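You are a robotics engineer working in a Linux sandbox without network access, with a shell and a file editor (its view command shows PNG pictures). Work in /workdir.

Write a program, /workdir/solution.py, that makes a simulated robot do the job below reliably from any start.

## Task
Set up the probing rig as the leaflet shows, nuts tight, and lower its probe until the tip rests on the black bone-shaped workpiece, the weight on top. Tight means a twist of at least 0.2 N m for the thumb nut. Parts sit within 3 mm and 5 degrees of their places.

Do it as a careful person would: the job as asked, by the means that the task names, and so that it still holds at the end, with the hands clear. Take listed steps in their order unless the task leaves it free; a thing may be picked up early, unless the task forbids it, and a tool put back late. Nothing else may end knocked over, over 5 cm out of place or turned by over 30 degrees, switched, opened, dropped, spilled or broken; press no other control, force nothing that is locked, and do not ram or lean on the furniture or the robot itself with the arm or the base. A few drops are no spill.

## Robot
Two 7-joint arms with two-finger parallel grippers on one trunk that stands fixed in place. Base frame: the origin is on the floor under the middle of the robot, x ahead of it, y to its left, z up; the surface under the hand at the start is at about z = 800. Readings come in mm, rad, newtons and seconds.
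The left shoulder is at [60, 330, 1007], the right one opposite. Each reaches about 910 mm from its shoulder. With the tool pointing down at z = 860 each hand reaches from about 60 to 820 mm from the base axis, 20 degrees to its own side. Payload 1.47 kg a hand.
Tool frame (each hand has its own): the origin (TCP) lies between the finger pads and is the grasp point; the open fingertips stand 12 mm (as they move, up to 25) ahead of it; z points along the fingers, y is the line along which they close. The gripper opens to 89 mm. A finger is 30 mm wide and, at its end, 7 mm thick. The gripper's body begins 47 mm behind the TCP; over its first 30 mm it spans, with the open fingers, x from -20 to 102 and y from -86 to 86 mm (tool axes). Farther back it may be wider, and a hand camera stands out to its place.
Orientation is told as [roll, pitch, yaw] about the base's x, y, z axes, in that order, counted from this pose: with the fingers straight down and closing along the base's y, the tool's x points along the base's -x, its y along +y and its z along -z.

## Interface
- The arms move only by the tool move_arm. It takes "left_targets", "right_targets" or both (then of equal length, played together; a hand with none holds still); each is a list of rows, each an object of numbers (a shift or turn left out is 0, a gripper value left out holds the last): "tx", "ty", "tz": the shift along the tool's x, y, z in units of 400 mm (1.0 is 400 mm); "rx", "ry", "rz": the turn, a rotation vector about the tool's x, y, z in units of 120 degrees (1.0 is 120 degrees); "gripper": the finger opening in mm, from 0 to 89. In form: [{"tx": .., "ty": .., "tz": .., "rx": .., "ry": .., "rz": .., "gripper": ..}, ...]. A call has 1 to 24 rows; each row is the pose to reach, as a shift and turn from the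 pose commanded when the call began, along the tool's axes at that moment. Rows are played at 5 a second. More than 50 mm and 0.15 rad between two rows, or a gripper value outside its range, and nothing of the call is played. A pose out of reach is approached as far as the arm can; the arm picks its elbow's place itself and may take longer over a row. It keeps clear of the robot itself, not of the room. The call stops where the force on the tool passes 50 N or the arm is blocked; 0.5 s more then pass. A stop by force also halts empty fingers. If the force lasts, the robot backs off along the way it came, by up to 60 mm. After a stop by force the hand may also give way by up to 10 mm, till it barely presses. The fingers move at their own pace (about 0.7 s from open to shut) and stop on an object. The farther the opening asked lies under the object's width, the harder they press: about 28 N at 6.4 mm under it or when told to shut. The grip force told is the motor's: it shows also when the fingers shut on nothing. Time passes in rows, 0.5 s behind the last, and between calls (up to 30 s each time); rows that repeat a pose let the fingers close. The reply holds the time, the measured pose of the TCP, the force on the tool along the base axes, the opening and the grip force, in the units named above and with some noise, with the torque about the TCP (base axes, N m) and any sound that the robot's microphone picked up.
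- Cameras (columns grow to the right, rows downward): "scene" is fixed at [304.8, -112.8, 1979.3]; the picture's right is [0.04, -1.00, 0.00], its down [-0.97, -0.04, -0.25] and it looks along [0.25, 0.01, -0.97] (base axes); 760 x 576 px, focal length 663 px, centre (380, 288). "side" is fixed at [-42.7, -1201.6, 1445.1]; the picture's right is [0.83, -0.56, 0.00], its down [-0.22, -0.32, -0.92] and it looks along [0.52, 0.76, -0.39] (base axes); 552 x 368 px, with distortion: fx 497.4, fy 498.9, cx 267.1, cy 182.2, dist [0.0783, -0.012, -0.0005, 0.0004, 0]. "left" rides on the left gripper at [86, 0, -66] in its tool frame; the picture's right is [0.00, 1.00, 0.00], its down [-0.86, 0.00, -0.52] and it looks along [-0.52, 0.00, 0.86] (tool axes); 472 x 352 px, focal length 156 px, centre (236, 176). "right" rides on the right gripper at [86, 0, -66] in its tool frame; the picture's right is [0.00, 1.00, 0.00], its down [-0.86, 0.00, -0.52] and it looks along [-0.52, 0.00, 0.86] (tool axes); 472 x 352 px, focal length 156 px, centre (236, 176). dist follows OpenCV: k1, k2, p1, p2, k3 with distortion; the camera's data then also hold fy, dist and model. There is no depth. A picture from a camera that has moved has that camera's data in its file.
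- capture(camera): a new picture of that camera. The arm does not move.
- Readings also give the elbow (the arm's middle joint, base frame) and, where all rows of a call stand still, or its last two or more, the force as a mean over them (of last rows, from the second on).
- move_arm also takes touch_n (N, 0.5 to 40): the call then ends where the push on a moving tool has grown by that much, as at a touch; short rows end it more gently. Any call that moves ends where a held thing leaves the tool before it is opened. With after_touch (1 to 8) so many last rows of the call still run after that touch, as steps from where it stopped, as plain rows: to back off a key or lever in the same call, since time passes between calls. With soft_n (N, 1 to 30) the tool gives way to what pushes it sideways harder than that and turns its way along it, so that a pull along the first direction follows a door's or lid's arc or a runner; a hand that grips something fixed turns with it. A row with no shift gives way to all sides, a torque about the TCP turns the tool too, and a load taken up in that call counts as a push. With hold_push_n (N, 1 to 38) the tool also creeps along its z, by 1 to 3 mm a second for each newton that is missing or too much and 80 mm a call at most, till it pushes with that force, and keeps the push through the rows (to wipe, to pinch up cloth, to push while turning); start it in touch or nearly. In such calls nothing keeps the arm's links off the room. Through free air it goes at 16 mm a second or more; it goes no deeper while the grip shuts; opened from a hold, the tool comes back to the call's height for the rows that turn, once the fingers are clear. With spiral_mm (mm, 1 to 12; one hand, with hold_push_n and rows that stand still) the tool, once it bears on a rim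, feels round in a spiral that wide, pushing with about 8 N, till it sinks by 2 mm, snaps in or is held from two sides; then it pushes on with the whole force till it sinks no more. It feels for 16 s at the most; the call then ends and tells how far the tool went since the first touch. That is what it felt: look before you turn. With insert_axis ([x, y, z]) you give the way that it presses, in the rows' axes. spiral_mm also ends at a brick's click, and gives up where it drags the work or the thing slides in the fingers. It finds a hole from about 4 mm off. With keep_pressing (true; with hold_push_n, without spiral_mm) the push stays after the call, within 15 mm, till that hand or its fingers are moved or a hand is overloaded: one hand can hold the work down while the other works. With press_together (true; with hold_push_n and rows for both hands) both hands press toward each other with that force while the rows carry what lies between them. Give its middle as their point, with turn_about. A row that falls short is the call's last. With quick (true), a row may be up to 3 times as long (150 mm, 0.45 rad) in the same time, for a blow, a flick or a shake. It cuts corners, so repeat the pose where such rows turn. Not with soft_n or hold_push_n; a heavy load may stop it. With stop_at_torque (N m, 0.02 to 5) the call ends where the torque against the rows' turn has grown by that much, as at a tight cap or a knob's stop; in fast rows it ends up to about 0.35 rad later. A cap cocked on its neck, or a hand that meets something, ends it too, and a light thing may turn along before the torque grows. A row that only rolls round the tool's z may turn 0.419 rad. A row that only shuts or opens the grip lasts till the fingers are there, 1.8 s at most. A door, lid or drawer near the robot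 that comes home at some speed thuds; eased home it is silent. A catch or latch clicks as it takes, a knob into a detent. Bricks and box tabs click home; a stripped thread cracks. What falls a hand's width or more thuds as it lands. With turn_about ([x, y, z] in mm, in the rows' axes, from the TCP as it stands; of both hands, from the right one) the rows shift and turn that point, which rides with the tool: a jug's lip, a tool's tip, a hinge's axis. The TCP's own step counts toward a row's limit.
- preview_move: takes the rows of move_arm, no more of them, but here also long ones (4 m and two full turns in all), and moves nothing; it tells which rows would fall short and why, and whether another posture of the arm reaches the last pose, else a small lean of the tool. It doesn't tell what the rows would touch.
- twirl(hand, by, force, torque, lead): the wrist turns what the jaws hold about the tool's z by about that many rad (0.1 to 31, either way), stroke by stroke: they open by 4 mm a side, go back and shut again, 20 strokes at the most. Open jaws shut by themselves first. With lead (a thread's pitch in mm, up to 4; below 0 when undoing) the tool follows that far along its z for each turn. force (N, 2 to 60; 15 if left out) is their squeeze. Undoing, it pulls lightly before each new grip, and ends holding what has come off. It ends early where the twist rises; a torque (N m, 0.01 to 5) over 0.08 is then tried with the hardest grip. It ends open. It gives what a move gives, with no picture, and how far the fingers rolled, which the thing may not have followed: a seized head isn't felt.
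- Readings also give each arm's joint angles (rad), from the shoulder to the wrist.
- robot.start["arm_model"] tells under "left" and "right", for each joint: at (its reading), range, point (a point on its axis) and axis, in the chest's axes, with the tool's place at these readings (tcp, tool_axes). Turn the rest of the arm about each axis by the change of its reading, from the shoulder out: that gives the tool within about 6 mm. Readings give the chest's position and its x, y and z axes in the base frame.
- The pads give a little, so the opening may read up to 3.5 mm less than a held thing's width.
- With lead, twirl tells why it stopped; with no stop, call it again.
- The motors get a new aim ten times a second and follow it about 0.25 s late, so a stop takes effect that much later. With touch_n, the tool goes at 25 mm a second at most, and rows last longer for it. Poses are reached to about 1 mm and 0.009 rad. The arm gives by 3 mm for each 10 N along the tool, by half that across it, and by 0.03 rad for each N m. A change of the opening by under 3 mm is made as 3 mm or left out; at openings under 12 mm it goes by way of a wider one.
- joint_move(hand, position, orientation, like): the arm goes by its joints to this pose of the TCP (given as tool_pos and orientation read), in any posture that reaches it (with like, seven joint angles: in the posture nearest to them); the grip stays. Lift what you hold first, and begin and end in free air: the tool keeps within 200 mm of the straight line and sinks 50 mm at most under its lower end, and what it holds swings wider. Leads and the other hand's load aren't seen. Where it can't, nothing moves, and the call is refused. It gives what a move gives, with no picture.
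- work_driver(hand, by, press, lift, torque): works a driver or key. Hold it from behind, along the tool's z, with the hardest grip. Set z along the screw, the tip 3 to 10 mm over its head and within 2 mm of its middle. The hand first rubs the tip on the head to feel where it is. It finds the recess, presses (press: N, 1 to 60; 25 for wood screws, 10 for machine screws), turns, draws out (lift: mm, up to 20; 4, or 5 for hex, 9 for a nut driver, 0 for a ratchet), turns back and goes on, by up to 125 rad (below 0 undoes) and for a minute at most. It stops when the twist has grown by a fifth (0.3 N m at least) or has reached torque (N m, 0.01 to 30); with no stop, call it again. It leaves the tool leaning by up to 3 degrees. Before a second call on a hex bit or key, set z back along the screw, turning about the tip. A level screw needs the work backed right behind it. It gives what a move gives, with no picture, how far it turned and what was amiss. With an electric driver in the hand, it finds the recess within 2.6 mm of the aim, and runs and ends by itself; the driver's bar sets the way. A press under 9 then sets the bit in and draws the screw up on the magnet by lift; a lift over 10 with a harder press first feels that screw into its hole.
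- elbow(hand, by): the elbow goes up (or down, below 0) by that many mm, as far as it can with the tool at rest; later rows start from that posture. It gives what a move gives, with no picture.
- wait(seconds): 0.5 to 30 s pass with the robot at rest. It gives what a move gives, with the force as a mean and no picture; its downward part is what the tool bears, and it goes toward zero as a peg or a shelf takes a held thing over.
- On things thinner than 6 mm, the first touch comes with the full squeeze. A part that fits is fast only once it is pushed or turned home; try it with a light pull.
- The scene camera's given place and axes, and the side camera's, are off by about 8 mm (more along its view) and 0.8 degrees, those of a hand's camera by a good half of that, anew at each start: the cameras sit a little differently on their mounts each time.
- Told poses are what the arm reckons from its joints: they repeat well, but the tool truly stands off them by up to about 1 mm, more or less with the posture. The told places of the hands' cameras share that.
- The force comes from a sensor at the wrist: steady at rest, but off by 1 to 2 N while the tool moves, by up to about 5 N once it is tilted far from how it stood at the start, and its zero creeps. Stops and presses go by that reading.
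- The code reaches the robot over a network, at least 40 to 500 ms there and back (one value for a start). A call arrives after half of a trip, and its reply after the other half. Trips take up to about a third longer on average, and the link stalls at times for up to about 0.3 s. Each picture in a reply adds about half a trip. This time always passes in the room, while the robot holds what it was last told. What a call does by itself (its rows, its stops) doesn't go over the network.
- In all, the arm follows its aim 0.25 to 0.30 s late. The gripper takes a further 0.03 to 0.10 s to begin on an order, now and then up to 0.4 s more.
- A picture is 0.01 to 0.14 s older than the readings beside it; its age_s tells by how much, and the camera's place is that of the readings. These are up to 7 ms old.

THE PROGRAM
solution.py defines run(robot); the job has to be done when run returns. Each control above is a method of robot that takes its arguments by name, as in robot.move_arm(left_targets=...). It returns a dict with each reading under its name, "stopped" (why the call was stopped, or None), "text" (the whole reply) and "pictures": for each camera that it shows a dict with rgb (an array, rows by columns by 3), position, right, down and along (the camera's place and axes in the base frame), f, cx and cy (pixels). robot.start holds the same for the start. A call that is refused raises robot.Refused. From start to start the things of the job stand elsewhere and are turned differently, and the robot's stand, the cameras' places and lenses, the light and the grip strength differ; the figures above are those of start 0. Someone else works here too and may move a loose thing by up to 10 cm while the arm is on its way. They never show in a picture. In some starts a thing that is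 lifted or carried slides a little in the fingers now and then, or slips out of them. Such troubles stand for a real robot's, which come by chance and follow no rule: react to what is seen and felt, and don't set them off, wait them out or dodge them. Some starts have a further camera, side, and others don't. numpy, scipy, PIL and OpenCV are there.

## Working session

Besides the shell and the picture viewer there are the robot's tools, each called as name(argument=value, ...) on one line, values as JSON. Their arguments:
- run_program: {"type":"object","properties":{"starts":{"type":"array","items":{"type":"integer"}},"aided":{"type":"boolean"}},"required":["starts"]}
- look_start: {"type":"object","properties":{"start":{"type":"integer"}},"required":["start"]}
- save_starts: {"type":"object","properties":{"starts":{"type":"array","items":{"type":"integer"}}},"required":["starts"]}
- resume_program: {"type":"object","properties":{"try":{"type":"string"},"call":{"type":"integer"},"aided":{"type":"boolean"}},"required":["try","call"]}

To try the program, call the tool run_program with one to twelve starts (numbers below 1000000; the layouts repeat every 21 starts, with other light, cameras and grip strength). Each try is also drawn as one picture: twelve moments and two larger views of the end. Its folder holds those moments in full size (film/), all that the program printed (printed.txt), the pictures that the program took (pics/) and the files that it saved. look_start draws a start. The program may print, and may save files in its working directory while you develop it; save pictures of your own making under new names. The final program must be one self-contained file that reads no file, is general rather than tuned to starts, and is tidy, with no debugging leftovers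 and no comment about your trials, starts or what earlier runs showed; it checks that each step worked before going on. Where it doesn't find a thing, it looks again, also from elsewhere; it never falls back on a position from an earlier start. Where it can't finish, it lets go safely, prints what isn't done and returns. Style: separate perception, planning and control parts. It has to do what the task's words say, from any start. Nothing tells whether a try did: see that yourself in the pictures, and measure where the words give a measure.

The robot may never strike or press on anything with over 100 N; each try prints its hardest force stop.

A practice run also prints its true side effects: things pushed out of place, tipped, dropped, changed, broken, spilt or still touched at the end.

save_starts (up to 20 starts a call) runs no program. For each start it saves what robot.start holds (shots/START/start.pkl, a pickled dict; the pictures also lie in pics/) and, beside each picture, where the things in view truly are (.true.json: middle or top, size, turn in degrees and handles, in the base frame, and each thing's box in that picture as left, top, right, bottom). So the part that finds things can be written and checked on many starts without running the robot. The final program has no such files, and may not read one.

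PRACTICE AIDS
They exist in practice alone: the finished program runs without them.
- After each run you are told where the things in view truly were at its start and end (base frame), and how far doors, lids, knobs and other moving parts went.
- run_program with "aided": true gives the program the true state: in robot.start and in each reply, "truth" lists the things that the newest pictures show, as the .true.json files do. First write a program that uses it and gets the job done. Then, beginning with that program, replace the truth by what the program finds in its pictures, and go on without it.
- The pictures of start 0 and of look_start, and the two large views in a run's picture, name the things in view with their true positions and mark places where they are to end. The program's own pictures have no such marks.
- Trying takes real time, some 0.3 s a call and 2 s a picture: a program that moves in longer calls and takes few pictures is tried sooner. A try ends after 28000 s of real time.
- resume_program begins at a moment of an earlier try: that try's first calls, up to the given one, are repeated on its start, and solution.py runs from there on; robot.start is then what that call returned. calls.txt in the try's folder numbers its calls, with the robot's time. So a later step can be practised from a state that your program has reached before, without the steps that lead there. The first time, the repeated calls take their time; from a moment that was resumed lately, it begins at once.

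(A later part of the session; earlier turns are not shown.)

```bash
cd /workdir && sed -n 200,383p src/b_shapes.py
```

```text
BOW_GRIPS = [Grip((0.0, 11.4), 0.0, 36.0, 0.0, 26.0, 0.1)] + [
    Grip((23.0 * side, 3.0), -0.5 * side, 33.0, 0.0, 26.0, 0.35, 3.0) for side in (-1, 1)]
BRIDGE_GRIPS = [Grip((x, 0.0), 0.0, 34.0, 0.0, 12.0, 0.3, (x / 25) ** 2) for x in np.arange(-60.0, 61.0, 20.0)]

DOWEL = Turned("dowel", [(0, 42, 6.0, METAL)], chamfer=1.5)
ROUND = Turned("round workpiece", [(0, 26, 22.0, DARK)], bore=7.5)
BALL = Turned("datum ball", [(0, 11, 6.0, METAL), (11, 25, 11.0, METAL), (25, 37, 3.5, METAL)], ball=(46, 10.0, METAL))
COLUMN = Turned("column", [(0, 72, 11.0, METAL)], bore=5.0)
NUT = Turned("thumb nut", [(0, 5.5, 7.0, BRASS), (5.5, 16, 13.5, BRASS)], bore=4.0)
BUSH = Turned("guide bush", [(0, 11, 8.0, RED), (11, 25, 14.0, RED)], bore=5.8)
PROBE = Turned("probe", [(10, 85, 5.0, METAL), (85, 101, 11.0, DARK), (101, 106.3, 21.0, METAL),
                         (106.3, 124, 21.0, BLUE), (124, 130, 21.0, METAL), (130, 147, 4.8, METAL)],
               ball=(3, 3.0, RED), anchor=115)
WEIGHT = Turned("weight", [(0, 14, 24.0, DARK)], bore=5.3)
BONE = Flat("bone-shaped workpiece", [blend_outline(BONE_STROKES, 16.0)], 26.0, [((-40, 0), 7.2), ((40, 0), 7.2)],
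            [(-56, 0), (-40, 16), (-40, -16), (-22, 0), (-8, 0), (8, 0), (24, 0), (40, 11), (40, -11)],
            DARK, BONE_GRIPS)
BOW = Flat("bowed workpiece", [blend_outline(BOW_STROKES, 14.0)], 26.0, [((-30, 0), 7.2), ((30, 0), 7.2)],
           [(-38, -7), (-18, 4), (-18, 18), (0, 8), (0, 22), (18, 4), (18, 18), (38, -7)], DARK, BOW_GRIPS)
BRIDGE = Flat("bridge", [BRIDGE_OUTLINE], 12.0, [((-100, 0), 5.0), ((0, 0), 8.5), ((100, 0), 5.0)],
              [(x, y) for x in (-75, -30, 30, 75) for y in (-9, 9)], METAL, BRIDGE_GRIPS, reversible=True,
              coarse_step=14.0)

# The base's frame has its origin in the middle of its top face.
BASE_THICKNESS, HOLE_DEPTH, STUD_HEIGHT = 18.0, 12.0, 98.0
BONE_PLACE, BOW_PLACE, ROUND_PLACE, BALL_PLACE = (0.0, 40.0), (-62.0, -52.0), (32.0, -45.0), (98.0, -45.0)
DOWEL_PLACES = [(-40.0, 40.0), (40.0, 40.0), (-92.0, -52.0), (-32.0, -52.0), ROUND_PLACE]
STUD_PLACES, GUIDE_CENTRE = [(-100.0, 40.0), (100.0, 40.0)], (*BONE_PLACE, 85.0)
BASE_OUTLINE = rectangle(-125, 125, -85, 85)
BASE = Flat("base", [BASE_OUTLINE], BASE_THICKNESS, spots=lattice([-110, -70, 0, 75, 110], [-70, 0, 75]), tone=DARK)
STUD = Turned("stud", [(0, STUD_HEIGHT, 4.0, METAL)])
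BASE_PRINT = Flat("base print",
                  [blend_outline(BONE_STROKES, 16.0, 2.0) + BONE_PLACE, circle(24.0, ROUND_PLACE, 64),
                   blend_outline(BOW_STROKES, 14.0, 2.0) + BOW_PLACE],
                  0.0, [(place, 8.0) for place in DOWEL_PLACES + [BALL_PLACE]], printed=True, coarse_step=6.0)


@dataclass(eq=False)
class Step:
    """A part's place in the base's frame, how far it goes down into that place, how much of it is then out of sight,
    the earlier parts that it goes onto, how much of its way down it has to be screwed, and whether it then sways
    about the middle of the guide bush."""

    shape: object
    place: tuple
    stroke: float
    sunk: float = 0.0
    mates: tuple = ()
    thread: float = 0.0
    sways: bool = False


def read_leaflet():
    """The base's two studs, and the steps of the leaflet in their order."""
    studs = tuple(Step(STUD, (*place, 0.0), 0.0) for place in STUD_PLACES)
    dowels = [Step(DOWEL, (*place, -HOLE_DEPTH), HOLE_DEPTH, HOLE_DEPTH) for place in DOWEL_PLACES]
    workpieces = [Step(shape, (*place, 0.0), DOWEL.height - HOLE_DEPTH, mates=tuple(mates)) for shape, place, mates
                  in ((ROUND, ROUND_PLACE, dowels[4:]), (BOW, BOW_PLACE, dowels[2:4]), (BONE, BONE_PLACE, dowels[:2]))]
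    ball = Step(BALL, (*BALL_PLACE, -11.0), 11.0, 11.0)
    columns = [Step(COLUMN, stud.place, STUD_HEIGHT, mates=(stud,)) for stud in studs]
    bridge = Step(BRIDGE, (*BONE_PLACE, 72.0), STUD_HEIGHT - 72.0, mates=studs)
    nuts = [Step(NUT, (*stud.place[:2], 84.0), STUD_HEIGHT - 84.0, mates=(stud,), thread=7.5) for stud in studs]
    bush = Step(BUSH, (*BONE_PLACE, 73.0), 11.0, 11.0, (bridge,))
    probe = Step(PROBE, (*BONE_PLACE, BONE.height), 98.0 - BONE.height, mates=(bush,), sways=True)
    weight = Step(WEIGHT, (*BONE_PLACE, BONE.height + 130.3), 18.0, mates=(probe,), sways=True)
    return studs, [*dowels, *workpieces, ball, *columns, bridge, *nuts, bush, probe, weight]


STUDS, STEPS = read_leaflet()
TRAY_PARTS = [(BONE, BOW, ROUND, BALL, DOWEL), (PROBE, BRIDGE, WEIGHT, BUSH, NUT, COLUMN)]
WORKPIECES = (ROUND, BOW, BONE)
PART_SHAPES = (BONE, BOW, PROBE, BRIDGE, ROUND, WEIGHT, BUSH, NUT, COLUMN, BALL, DOWEL)
THREAD_PITCH, TIGHT = 1.25, 0.2

# The bench's frame has its origin on the table top, midway between the places of the two trays.
TABLE_LEVEL, TRAY_HEIGHT = 800.0, 6.0
TRAY_PLACES = [(0.0, 300.0), (0.0, -300.0)]
TRAY_OUTLINE = rectangle(-105, 105, -140, 140)
BOARD_OUTLINE = rectangle(135, 435, -143, 307) @ about("z", -0.0215)[:2, :2] + [7.7, -2.5]
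TABLE_OUTLINE = rectangle(-380, 450, -625, 760)
TRAY = Flat("tray", [TRAY_OUTLINE], TRAY_HEIGHT, coarse_step=14.0)
BOARD = Flat("breadboard", [BOARD_OUTLINE], 14.5, coarse_step=14.0)
BENCH = Flat("bench", [TRAY_OUTLINE + place for place in TRAY_PLACES] + [BOARD_OUTLINE], TRAY_HEIGHT,
             spots=lattice([160, 200], [-110, 80, 270]), tone=DARK, coarse_step=30.0)
PLATE = Flat("steel plate", [rectangle(-20, 312, 483, 775)], 16.0)
BENCH_CLUTTER = ([prism(rectangle(200, 435, -143, 210), 15.0, 95.0)]
                 + [prism(circle(19.0, (x, 513), 12), 16.0, 34.0) for x in (5, 288)]
                 + [prism(rectangle(x, x + 8, -590, -158), 0.0, min(300.0, (x - 142) * 1.9))
                    for x in range(150, 330, 8)])
SOCKET = Turned("socket", [(0, 8, 10.0, METAL)], bore=6.8)
TUBE = Turned("tube", [(0, 42, 9.5, METAL)], bore=6.0)
PEG = Turned("peg", [(0, 12, 4.0, METAL)])
REST = Flat("rest", [rectangle(-22, 22, -5, 5)], 10.0)
TUBE_PLACE = (0.0, 70.0)
TRAY_HOLDERS = [[(SOCKET, (-70.0, y)) for y in range(-108, 109, 54)] + [(SOCKET, (-5.0, 30.0))],
                [(TUBE, TUBE_PLACE), (PEG, (0.0, -40.0)), (PEG, (0.0, -100.0)), (PEG, (-70.0, -15.0)),
                 (REST, (75.0, -65.0)), (REST, (75.0, 65.0))]]

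CAMERA_PLACE = np.array([86.0, 0.0, -66.0])


def finger_reach(opening):
    """How far the fingertips stand ahead of the tool's origin."""
    return np.sqrt(55.0 ** 2 - (opening / 2 - 9.0) ** 2) - 30.0


def both_sides(boxes):
    return boxes + [(x, (-y[1], -y[0]), z) for x, y, z in boxes]


def finger_boxes(opening):
    """Pads, finger backs and knuckles as (x, y, z) ranges in the tool's frame."""
    tip, half = finger_reach(opening), opening / 2
    return both_sides([((-15, 15), (half, half + 7), (tip - 12, tip)),
                       ((-15, 15), (half, half + 14), (tip - 50, tip - 12)),
                       ((-14, 14), (half, half + 26), (tip - 62, tip - 42))])


def housing_boxes(opening):
    """Finger links, gripper body, connector, camera and wrist as (x, y, z) ranges in the tool's frame."""
    return both_sides([((-10, 10), (opening / 2, 56 + 0.37 * opening), (-88, finger_reach(opening) - 58))]) + [
        ((-24, 32), (-54, 54), (-90, -46)), ((-35, 38), (-52, 52), (-160, -90)), ((-60, -25), (-25, 25), (-122, -80)),
        ((72, 114), (-19, 19), (-100, -60)), ((33, 80), (-7, 7), (-130, -88)), ((-42, 42), (-45, 45), (-230, -160))]


def box_skin(boxes, step):
    """Points on the faces of boxes."""
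    skins = []
    for box in boxes:
        points = lattice(*[spaced(low, high, step) for low, high in box])
        skins.append(points[np.any((points == np.min(box, 1)) | (points == np.max(box, 1)), axis=1)])
    return np.vstack(skins)


@dataclass(eq=False)
class Part:
    """A part whose pose is known."""

    shape: object
    pose: np.ndarray
    support: float = 1.0
    examined: bool = False

    @property
    def centre(self):
        return apply(self.pose, self.shape.anchor)

    @property
    def skin(self):
        return apply(self.pose, self.shape.skin)

    def pieces(self):
        return [apply(self.pose, piece) for piece in self.shape.pieces]


class Terrain:
    """A height map of convex pieces on the table."""

    CELL, CORNER, SHAPE = 1.5, np.array([100.0, -800.0]), (640, 1120)

    def __init__(self, floor, pieces):
        self.floor = floor
        self.maps = {0.0: np.full(self.SHAPE, floor, np.float32)}
        for piece in sorted(pieces, key=lambda corners: corners[:, 2].max()):
            cells = np.int32(np.rint((piece[:, 1::-1] - self.CORNER[::-1]) / self.CELL * 16))
            cv2.fillConvexPoly(self.maps[0.0], cv2.convexHull(cells), float(piece[:, 2].max()), shift=4)

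    def height(self, points, margin=0.0):
        """The greatest height within `margin` of each point or, for a margin below zero, the least."""
        if margin not in self.maps:
            step = min(margin, 7.5)
            self.height(np.zeros((1, 3)), margin - step)
            reach = np.arange(-int(abs(step) / self.CELL), int(abs(step) / self.CELL) + 1) * self.CELL
            disc = np.uint8(np.hypot(*np.meshgrid(reach, reach)) <= abs(step) + 0.3)
            self.maps[margin] = (cv2.dilate if step > 0.0 else cv2.erode)(self.maps[margin - step], disc)
        cells = ((points[..., k] - self.CORNER[k]) / self.CELL + 0.5 for k in range(2))
        row, column = (np.clip(cell, 0, count - 1).astype(np.int32) for cell, count in zip(cells, self.SHAPE))
        return self.maps[margin].ravel()[row * self.SHAPE[1] + column]

    def headroom(self, points, margin):
        """How far each set of points stays above everything within `margin` of it."""
        return np.min(points[..., 2] - self.height(points, margin), -1)
```

```bash
cd /workdir && sed -n 1,420p src/c_perception.py
```

```text
# ======================================================================================================================
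# Perception
# ======================================================================================================================

DIRECTIONS = 8


def told_camera(picture):
    return pose(picture["position"], rotation_from_axes([picture["right"], picture["down"], picture["along"]]))


class View:
    """A picture with its camera, its edge and colour maps, and the place of the hand that took it."""

    def __init__(self, picture, told, correction=np.eye(4), tool=None, opening=None):
        self.told = told
        self.focal, self.centre = float(picture["f"]), np.array([picture["cx"] - 0.5, picture["cy"] - 0.5])
        self.tool, self.opening = tool, opening
        self.image = cv2.GaussianBlur(np.float32(picture["rgb"]), (0, 0), 0.7)
        self.rows, self.columns = self.image.shape[:2]
        self.correct(correction)
        self._find_tones()
        self._find_edges(np.float32(picture["rgb"]))

    def correct(self, correction):
        """Takes the camera's true seat on its mount into account."""
        self.camera = self.told @ correction
        self.eye = self.camera[:3, 3]
        self.to_camera = inverse(self.camera)
        self.depth = self.hand_depth = np.full((self.rows, self.columns), np.inf, np.float32)
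        if self.tool is not None:
            boxes = finger_boxes(self.opening) + housing_boxes(self.opening)[:3]
            for box in boxes:
                self._paint(self.depth, apply(self.tool, lattice(*box)), 0.0)
            self.depth = self.hand_depth = cv2.erode(self.depth, np.ones((3, 3)))

    def from_tool(self):
        """The same view, told in the frame of the tool that took it."""
        view = copy.copy(self)
        view.camera = inverse(self.tool) @ self.camera
        view.eye, view.to_camera, view.tool = view.camera[:3, 3], inverse(view.camera), np.eye(4)
        return view

    def project(self, points):
        local = apply(self.to_camera, points)
        return local[..., :2] * self.focal / np.maximum(local[..., 2:], 5.0) + self.centre, local[..., 2]

    def hide_behind(self, parts, plates=()):
        """Notes at what depth known parts cover the picture, and blanks out the edges of known plates."""
        self.depth = np.full_like(self.hand_depth, np.inf)
        pieces = [piece for part in parts for piece in part.pieces()]
        pixels, depths = self.project(np.reshape([piece.mean(0) for piece in pieces], (-1, 3)))
        for index in np.argsort(-depths):
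            if depths[index] > 20.0 and np.abs(pixels[index] - self.centre).max() < self.columns:
                self._paint(self.depth, pieces[index], depths[index])
        self.depth = np.minimum(cv2.erode(self.depth, np.ones((3, 3))), self.hand_depth)
        blank = np.zeros(self.depth.shape, np.uint8)
        for plate in plates:
            pixels, depths, _, lengths, _ = outline_in(self, plate.shape, plate.pose[None], True)
            blank.ravel()[self.cells(pixels[0], depths[0])[0][lengths[0] > 0.0]] = 1 + plate.shape.printed
        self.depth[(cv2.dilate(blank, np.ones((3, 3))) > 0) | (cv2.dilate(blank, np.ones((5, 5))) > 1)] = 0.0

    def cells(self, pixels, depths, slack=6.0):
        """Flat pixel indices of projected points, and whether the points are in plain view."""
        column, row = np.rint(pixels[..., 0]).astype(np.int32), np.rint(pixels[..., 1]).astype(np.int32)
        inside = (column > 1) & (column < self.columns - 2) & (row > 1) & (row < self.rows - 2) & (depths > 20.0)
        index = (row * self.columns + column) * inside
        return index, inside & (self.depth.ravel()[index] > depths + slack)

    def _paint(self, canvas, points, value):
        pixels = np.clip(self.project(points)[0], -3000, 3000)
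        cv2.fillConvexPoly(canvas, cv2.convexHull(np.int32(np.rint(pixels))), float(value))

    def _find_tones(self):
        colours = self.image[self.hand_depth > 0][::7]
        light = colours.sum(1)
        table = np.median(colours[(light >= np.percentile(light, 65)) & (light <= np.percentile(light, 92))], 0)
        table = np.maximum(table, table[0] * np.array([1.0, 0.8, 0.65]))
        red, green, blue = np.moveaxis((self.image + 6.0) / (table + 6.0), -1, 0)
        is_red = (red > 1.55 * green) & (red > 1.4 * blue) & (red > 0.22)
        is_brass = (blue < 0.62 * green) & (green > 0.62 * red) & (red > 0.2)
        is_blue = (blue > 1.75 * red) & (blue > 0.25)
        plain = ~(is_red | is_brass | is_blue)
        is_metal, is_dark = plain & (green > 0.14), plain & (green < 0.52)
        self.tones = np.stack([is_metal, is_dark, is_red, is_brass, is_blue]).reshape(5, -1)

    def _find_edges(self, raw):
        smooth = cv2.GaussianBlur(raw, (0, 0), 1.0)
        crisp = smooth - 0.6 * cv2.GaussianBlur(raw, (0, 0), 3.0)
        dx, dy = (cv2.Sobel(crisp, cv2.CV_32F, *order, scale=1 / 8) for order in ((1, 0), (0, 1)))
        xx, yy, xy = (dx * dx).mean(2), (dy * dy).mean(2), (dx * dy).mean(2)
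        steepness = np.sqrt(np.hypot(xx - yy, 2 * xy))
        angle = 0.5 * np.arctan2(2 * xy, xx - yy)
        self.noise = max(0.3, float(np.percentile(steepness[self.hand_depth > 0], 45)))
        column, row = np.meshgrid(np.arange(self.columns, dtype=np.float32), np.arange(self.rows, dtype=np.float32))
        crest = np.ones(steepness.shape, bool)
        for side in (-1.0, 1.0):
            crest &= steepness >= cv2.remap(steepness, column + side * np.cos(angle), row + side * np.sin(angle),
                                            cv2.INTER_LINEAR)
        floor = 2.6 * self.noise + 0.2 * cv2.dilate(steepness, np.ones((7, 7)))
        strength = crest * steepness ** 3 / (steepness ** 3 + floor ** 3)
        narrow, wide = [], []
        for k in range(DIRECTIONS):
            aligned = np.float32(strength * np.maximum(np.cos(2 * (angle - k * np.pi / DIRECTIONS)), 0.0) ** 2)
            narrow.append(cv2.GaussianBlur(cv2.dilate(aligned, np.ones((3, 3))) * 0.7 + aligned * 0.3, (0, 0), 0.5))
            spread = cv2.GaussianBlur(cv2.dilate(aligned, np.ones((3, 3))), (0, 0), 1.3)
            wide.append(np.clip(1.3 * (spread - 0.6 * cv2.blur(spread, (17, 17))), 0.0, 1.0))
        blanks = [np.uint8(~cue).reshape(crest.shape) for cue in (strength > 0.35, *self.tones[1:])]
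        self.distances = [cv2.distanceTransform(blank, cv2.DIST_L1, 3, dstType=cv2.CV_8U).ravel() for blank in blanks]
        self.edges = {False: np.uint8(np.array(narrow) * 255).ravel(), True: np.uint8(np.array(wide) * 255).ravel()}


def outline_in(view, shape, poses, fine):
    """A shape's marks in a view: pixels, depths, unit normals and lengths in pixels, with the marks themselves."""
    relative = np.float32(view.to_camera @ poses)
    eyes = -np.einsum("nji,nj->ni", relative[:, :3, :3], relative[:, :3, 3])
    marks = shape.marks(eyes, fine)
    spin = np.swapaxes(relative[:, :3, :3], 1, 2)
    points, tangents = marks.points @ spin + relative[:, None, :3, 3], marks.tangents @ spin
    depths = np.maximum(points[..., 2], 5.0)
    rays = points[..., :2] / depths[..., None]
    run = tangents[..., :2] - rays * tangents[..., 2:]
    stretch = np.sqrt(run[..., 0] ** 2 + run[..., 1] ** 2) + 1e-6
    normals = np.stack([-run[..., 1], run[..., 0]], -1) / stretch[..., None]
    lengths = marks.lengths * stretch * view.focal / depths
    return rays * view.focal + np.float32(view.centre), depths, normals, lengths, marks


def score(shape, poses, views, wide=False):
    """How well the views bear out each pose, from 0 to 1: edges where they belong, and the right colours."""
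    found, sought, right_colour, coloured = np.zeros((4, len(poses)), np.float32)
    centres = apply(poses, shape.anchor)
    for view in views:
        pixels, depths = view.project(centres)
        margin = shape.size * view.focal / np.maximum(depths, 20.0)
        near = (depths > 20.0) & np.all(np.abs(pixels - view.centre) < view.centre + margin[:, None], axis=1)
        if view.tool is not None:
            near &= np.linalg.norm(centres - view.eye, axis=1) < 330.0 + shape.size
        chosen = np.flatnonzero(near)
        for batch in np.array_split(chosen, len(chosen) // 1500 + 1) if len(chosen) else ():
            pixels, depths, normals, lengths, marks = outline_in(view, shape, poses[batch], False)
            index, seen = view.cells(pixels, depths)
            direction = np.rint(np.arctan2(normals[..., 1], normals[..., 0]) * (DIRECTIONS / np.pi)).astype(np.int32)
            lengths = lengths * seen
            response = view.edges[wide][(direction % DIRECTIONS) * (view.rows * view.columns) + index]
            found[batch] += np.sum(lengths * response, 1) / 255
            sought[batch] += lengths.sum(1)
            if len(marks.tones):
                index, seen = view.cells(*view.project(apply(poses[batch], marks.spots)))
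                weights = marks.spot_weights * seen
                right_colour[batch] += np.sum(weights * view.tones[marks.tones, index], 1)
                coloured[batch] += weights.sum(1)
    return found / (sought + 40.0) * (0.15 + 0.85 * (right_colour + 1e-3) / (coloured + 1e-3))


def plainness(view, shape, before, after):
    """By how many pixels the visible marks of a shape move, on average, from one pose to another."""
    pixels, _, _, lengths, marks = outline_in(view, shape, before[None], True)
    moved = view.project(apply(after, marks.points[0]))[0]
    return np.average(np.linalg.norm(moved - pixels[0], axis=1), weights=lengths[0] + 1e-6)


def best_apart(shape, poses, scores, count, spacing, angle=0.5):
    """Indices of the best poses that differ from one another."""
    order = np.argsort(-scores)[:6000]
    centres, axes = apply(poses[order], shape.anchor), poses[order, :3, 2 if shape.round else 0]
    alive, kept = np.ones(len(order), bool), []
    while alive.any() and len(kept) < count:
        k = np.argmax(alive)
        kept.append(order[k])
        alive &= (np.linalg.norm(centres - centres[k], axis=1) > spacing) | (axes @ axes[k] < np.cos(angle))
    return np.array(kept, int)


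def climb(shape, poses, views, spread, rounds=6, tries=40):
    """Improves each pose by a shrinking random search; `spread` holds the first step sizes along and about x, y, z."""
    random = np.random.default_rng(0)
    for k in range(rounds):
        steps = random.normal(size=(len(poses), tries, 6)) * spread * 0.72 ** k
        steps[:, 0] = 0.0
        trials = twisted(poses[:, None], steps, apply(poses, shape.anchor)[:, None])
        scores = score(shape, trials.reshape(-1, 4, 4), views, wide=k < rounds // 2).reshape(len(poses), tries)
        poses = trials[np.arange(len(poses)), scores.argmax(1)]
    return poses, scores.max(1)


def match_edges(view, shape, frame, width, floor):
    """Looks for the edge (or printed line) next to each visible mark.

    Gives the marks' places, how far their pictures move along the normal for a shift of one mm, the offsets to the
    edges in pixels, the edges' strengths from 0 to 1, and the marks' lengths in pixels."""
    pixels, depths, normals, lengths, marks = outline_in(view, shape, frame[None], True)
    points = apply(frame, marks.points[0])
    keep = view.cells(pixels[0], depths[0], -4.0)[1] & (lengths[0] > 0.05) & (points[:, 2] > floor)
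    pixels, depths, normals, lengths = (array[0][keep] for array in (pixels, depths, normals, lengths))
    if len(pixels) < 4:
        return None
    reach = np.ceil(2.5 * width) + 3.0
    offsets = np.arange(-reach, reach + 0.1, 0.5)
    profile = 0.0
    for aside in (-1.0, 0.0, 1.0):
        path = pixels[:, None] + normals[:, None] * offsets[:, None] + aside * normals[:, None, ::-1] * [-1, 1]
        profile += cv2.remap(view.image, np.float32(path), None, cv2.INTER_LINEAR, borderMode=cv2.BORDER_REPLICATE) / 3
    if shape.printed:
        grey = profile.mean(2)
        signal, offsets = np.maximum(grey[:, 4:-4] - np.maximum(grey[:, :-8], grey[:, 8:]), 0.0) / 4, offsets[4:-4]
        peaks = grey[:, 4:-4]
    else:
        signal, offsets = np.sqrt(np.mean((profile[:, 3:] - profile[:, :-3]) ** 2, 2)) / 1.5, offsets[:-3] + 0.75
        peaks = signal
    floor = 4.5 * view.noise + 0.25 * signal.max(1, keepdims=True)
    strength = (signal ** 3 / (signal ** 3 + floor ** 3))[:, 1:-1]
    before, here, after = peaks[:, :-2], peaks[:, 1:-1], peaks[:, 2:]
    strength *= (here >= before) & (here > after)
    places = offsets[1:-1] + np.clip(0.25 * (before - after) / np.minimum(before + after - 2 * here, -1e-6), -0.3, 0.3)
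    choice = np.argmax(strength * np.exp(-0.5 * (places / width) ** 2), 1)
    rows = np.arange(len(pixels))
    slope = np.c_[normals * view.focal, -np.sum(normals * (pixels - view.centre), 1)] / depths[:, None]
    return points[keep], slope @ view.camera[:3, :3].T, places[rows, choice], strength[rows, choice], lengths


@dataclass
class Fit:
    pose: np.ndarray
    support: float
    seen: float
    information: np.ndarray


def fit(shape, frame, views, spread, widths=(2.5, 2.0, 1.5, 1.2, 1.0, 0.8, 0.8), play=0.6, axes=np.eye(3),
        floor=0.0, extras=()):
    """Draws a pose onto the edges in the views.

    `spread` is how far the pose may be off along and about `axes`, and `play` how far each camera may be off. Edges
    below `floor` are left out; `extras` are parts that are fixed in the same frame."""
    start = frame
    pivot = apply(frame, shape.anchor)
    basis = np.kron(np.eye(2), axes) * spread
    state = np.zeros(6 + 3 * len(views))
    support = seen = 0.0
    for width in widths:
        matrix, vector = np.eye(len(state)), -state.copy()
        support = seen = 0.0
        for (k, view), member in itertools.product(enumerate(views), [Part(shape, np.eye(4)), *extras]):
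            own = np.r_[0:6, 6 + 3 * k:9 + 3 * k]
            matched = match_edges(view, member.shape, shifted(frame, play * state[own[6:]]) @ member.pose, width, floor)
            if matched is None:
                continue
            points, slopes, offsets, strengths, lengths = matched
            jacobian = np.c_[np.c_[slopes, np.cross(points - pivot, slopes)] @ basis, play * slopes]
            weights = strengths * np.minimum(lengths, 4.0) / (1 + (offsets / (0.7 * width)) ** 2) ** 2
            matrix[np.ix_(own, own)] += jacobian.T @ (jacobian * weights[:, None])
            vector[own] += jacobian.T @ (weights * offsets)
            support += np.sum(lengths * strengths * np.exp(-0.5 * (offsets / 0.8) ** 2))
            seen += lengths.sum()
        state += 1.25 * np.linalg.solve(matrix, vector) if width > widths[-1] else np.linalg.solve(matrix, vector)
        frame = twisted(start, basis @ state[:6], pivot)
    covariance = basis @ np.linalg.inv(matrix)[:6, :6] @ basis.T
    return Fit(frame, support / (seen + 30.0), seen, np.linalg.inv(covariance + 1e-10 * np.eye(6)))


def leeway(across, up=1e-3, tilted=1e-5, turned=1e-5):
    """A spread for `fit`."""
    return np.array([across, across, up, tilted, tilted, turned])


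def around(frame, pivot, reach, step, angles):
    """Poses shifted over the table and turned about the vertical."""
    shifts = spaced(-reach, reach, step)
    moves = lattice(shifts, shifts, [0.0], [0.0], [0.0], angles)
    return twisted(frame, moves, apply(frame, pivot))


def find_in_scene(shape, view, places, angles):
    """The best few poses of a large flat thing in the scene camera's picture."""
    poses = pose(places[:, None], about("z", angles)).reshape(-1, 4, 4)
    dark = view.tones[DARK][view.cells(*view.project(apply(poses, shape.spots[::2])))[0]].mean(1)
    poses = poses[dark > 0.6]
    if not len(poses):
        return []
    poses = poses[best_apart(shape, poses, score(shape, poses, [view], wide=True), 8, 25.0, 0.2)]
    poses, scores = climb(shape, poses, [view], np.array([4, 4, 6, 0, 0, 3.0 / shape.size]), rounds=8)
    return [poses[k] for k in np.argsort(-scores)]


def find_print(view, guess, reach, angles):
    """Fits the base's printed pattern in one picture, searching round a guess."""
    poses = around(guess, np.zeros(3), reach, 2.5, angles)
    poses = poses[best_apart(BASE_PRINT, poses, score(BASE_PRINT, poses, [view], wide=True), 4, 6.0, 0.1)]
    poses, scores = climb(BASE_PRINT, poses, [view], np.array([2, 2, 4, 0.01, 0.01, 0.02]), rounds=8, tries=60)
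    return fit(BASE_PRINT, poses[scores.argmax()], [view], leeway(9.0, 9.0, 0.03, 0.05), play=0.0)


def find_plate(shape, views, guess, reach, turned):
    """Fits a tray or board that lies flat near a guess."""
    poses = around(guess, shape.anchor, reach, 4.0, spaced(-turned, turned, 0.025))
    poses = poses[best_apart(shape, poses, score(shape, poses, views, wide=True), 3, 8.0, 0.05)]
    fits = [fit(shape, frame, views, leeway(3.0, turned=0.02)) for frame in poses]
    return max(fits, key=lambda found: found.support)


def calibrate(sightings, base):
    """Finds the base and a hand camera's seat on its mount from (view, fit) pairs made with the camera as told."""
    arm_error = np.diag([0.5] * 3 + [0.002] * 3) ** 2
    whiten = [np.linalg.cholesky(np.linalg.inv(np.linalg.inv(found.information) + arm_error)).T
              for _, found in sightings]

    def unpack(values):
        return pose([values[0], values[1], base[2, 3]], about("z", values[2])), pose(values[3:6], turn(values[6:]))

    def misfit(values):
        frame, seat = unpack(values)
        rows = [values[3:] / ([8.0] * 3 + [0.012] * 3)]
        for (view, found), scale in zip(sightings, whiten):
            expected = view.told @ inverse(view.told @ seat) @ frame
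            shift = apply(expected, BASE_PRINT.anchor) - apply(found.pose, BASE_PRINT.anchor)
            rows.append(scale @ np.r_[shift, turn_vector(expected[:3, :3] @ found.pose[:3, :3].T)])
        return np.concatenate(rows)

    start = np.r_[base[:2, 3], heading(base), np.zeros(6)]
    return unpack(least_squares(misfit, start, loss="soft_l1", f_scale=2.0, x_scale="jac").x)


def resting_poses(shape, places, rotations):
    """The shape in each rotation with its anchor over each place and its lowest point at that place's height."""
    turned = shape.anchor @ np.swapaxes(rotations, 1, 2)
    turned[:, 2] = np.min(rotations[:, 2] @ shape.skin.T, 1)
    return pose(places[:, None] - turned, rotations).reshape(-1, 4, 4)


def likely_places(shape, views, places, height):
    """The places over which most views show the shape's colour or, for bare metal, some edge."""
    points = places + (height if shape.round else shape.height + 3.0) * UP
    hits, looks = np.zeros((2, len(places)))
    for view in views:
        pixels, depths = view.project(points)
        index, seen = view.cells(pixels, depths)
        seen &= np.linalg.norm(points - view.eye, axis=1) < 330.0
        bare = shape.radius * view.focal / np.maximum(depths, 20.0) if shape.cue in (METAL, BLUE) else 0.0
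        hits += seen * (view.distances[shape.cue][index] <= np.maximum(6.0, 1.3 * bare + 1.0))
        looks += seen
    return places[hits > 0.55 * looks + 0.3]


def overlap(first, second):
    """Whether two parts would take up the same room."""
    if np.linalg.norm(first.centre - second.centre) > 2.0 * (first.shape.size + second.shape.size):
        return False
    return any(np.any(one.shape.contains(apply(inverse(one.pose) @ other.pose, other.shape.core)))
               for one, other in ((first, second), (second, first)))


def grounded(shape, poses, ground):
    """Which poses rest on or near the ground without lying inside it."""
    return ((ground.headroom(apply(poses, shape.core), -3.0) > -1.0)
            & (ground.headroom(apply(poses, shape.skin), 0.0) < 14.0))


def settled(shape, frame, ground):
    """The pose set down on the level surface that it all but stands or lies on, or the pose as it is."""
    slack = 0.09 if shape.size < 30.0 else 0.035
    flat = unit(frame[:3, 2] * [1.0, 1.0, 0.0])
    for axis in (UP, -UP, flat) if shape in (DOWEL, COLUMN, BUSH) else (UP, -UP):
        if frame[:3, 2] @ axis > np.cos(slack):
            frame = aligned(frame, axis, shape.anchor)
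            drop = apply(frame, shape.skin)[:, 2].min() - ground.height(apply(frame, shape.anchor), 1.5)
            if abs(drop) < 4.5:
                return raised(frame, -drop)
    skin = apply(frame, shape.skin)
    drop = max(ground.headroom(skin, 0.0), min(ground.headroom(skin, -3.0), 0.0))
    return raised(frame, -drop) if -4.5 < drop < 2.5 else frame


def refit_resting(shape, frame, views, ground, across=1.5):
    """Refits a part that rests on the ground, keeping it there."""
    frame = settled(shape, frame, ground)
    wobble = 1e-3 if tilt(frame) < 1e-3 else 0.5 / shape.size
    found = fit(shape, frame, views, leeway(across, 0.3, wobble, min(0.1, across / shape.size)))
    found.pose = settled(shape, found.pose, ground)
    return found


def slide_along(shape, frame, views):
    """The best of the poses along the shape's long axis."""
    poses = frame @ pose(np.outer(np.arange(-12.0, 12.1, 1.5), UP if shape.round else [1.0, 0.0, 0.0]))
    return poses[np.argmax(score(shape, poses, views))]


def refine(shape, frame, views):
    wobble = min(0.15, 3.0 / shape.size)
    return fit(shape, frame, views, leeway(3.0, 3.0, wobble, wobble))


def attitudes(shape):
    """Sets of rotations in which a part may be found, the likeliest set first."""
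    def all_round(count, lean_axis, leans):
        count //= 1 + (shape.reversible and leans[0] != 1.0)
        span = np.pi if shape.reversible and leans[0] != 1.0 else 2 * np.pi
        return np.vstack([about("z", np.arange(count) * span / count) @ about(lean_axis, lean) for lean in leans])

    if not shape.round:
        return [all_round(120 if shape is BRIDGE else 48, "x", leans) for leans in ([0.0], [-0.6, 0.6], [-1.57, 1.57])]
    lying = all_round(60 if shape is PROBE else 36 if shape is COLUMN else 24, "y", [np.pi / 2])
    if shape is PROBE:
        leaning = [all_round(48, "y", [lean]) for lean in (1.35, 1.15, 0.95, 0.75, 0.55, 0.35, 1.8, 2.0)]
        return [np.eye(3)[None], lying, *leaning]
    return [np.eye(3)[None], lying, all_round(16, "y", [1.0])] + [about("x", [np.pi])] * (shape in (BUSH, NUT))


def find_candidates(shape, views, ground, places, rotations, count):
    """Candidates for a part that rests at one of the places in about one of the rotations."""
    height = np.median(apply(resting_poses(shape, np.zeros((1, 3)), rotations), shape.anchor)[:, 2])
    poses = resting_poses(shape, likely_places(shape, views, places, height), rotations)
    poses = poses[ground.headroom(apply(poses, shape.core[::3]), 0.0) > -7.0]
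    if not len(poses):
        return []
    starts = 10 + 4 * count if len(rotations) == 1 or not shape.round else 50
    poses = poses[best_apart(shape, poses, score(shape, poses, views, wide=True), starts, 9.0)]
    poses, scores = climb(shape, poses, views, np.array([2.0] * 3 + [min(0.15, 4.0 / shape.size)] * 3))
    scores *= grounded(shape, poses, ground)
```

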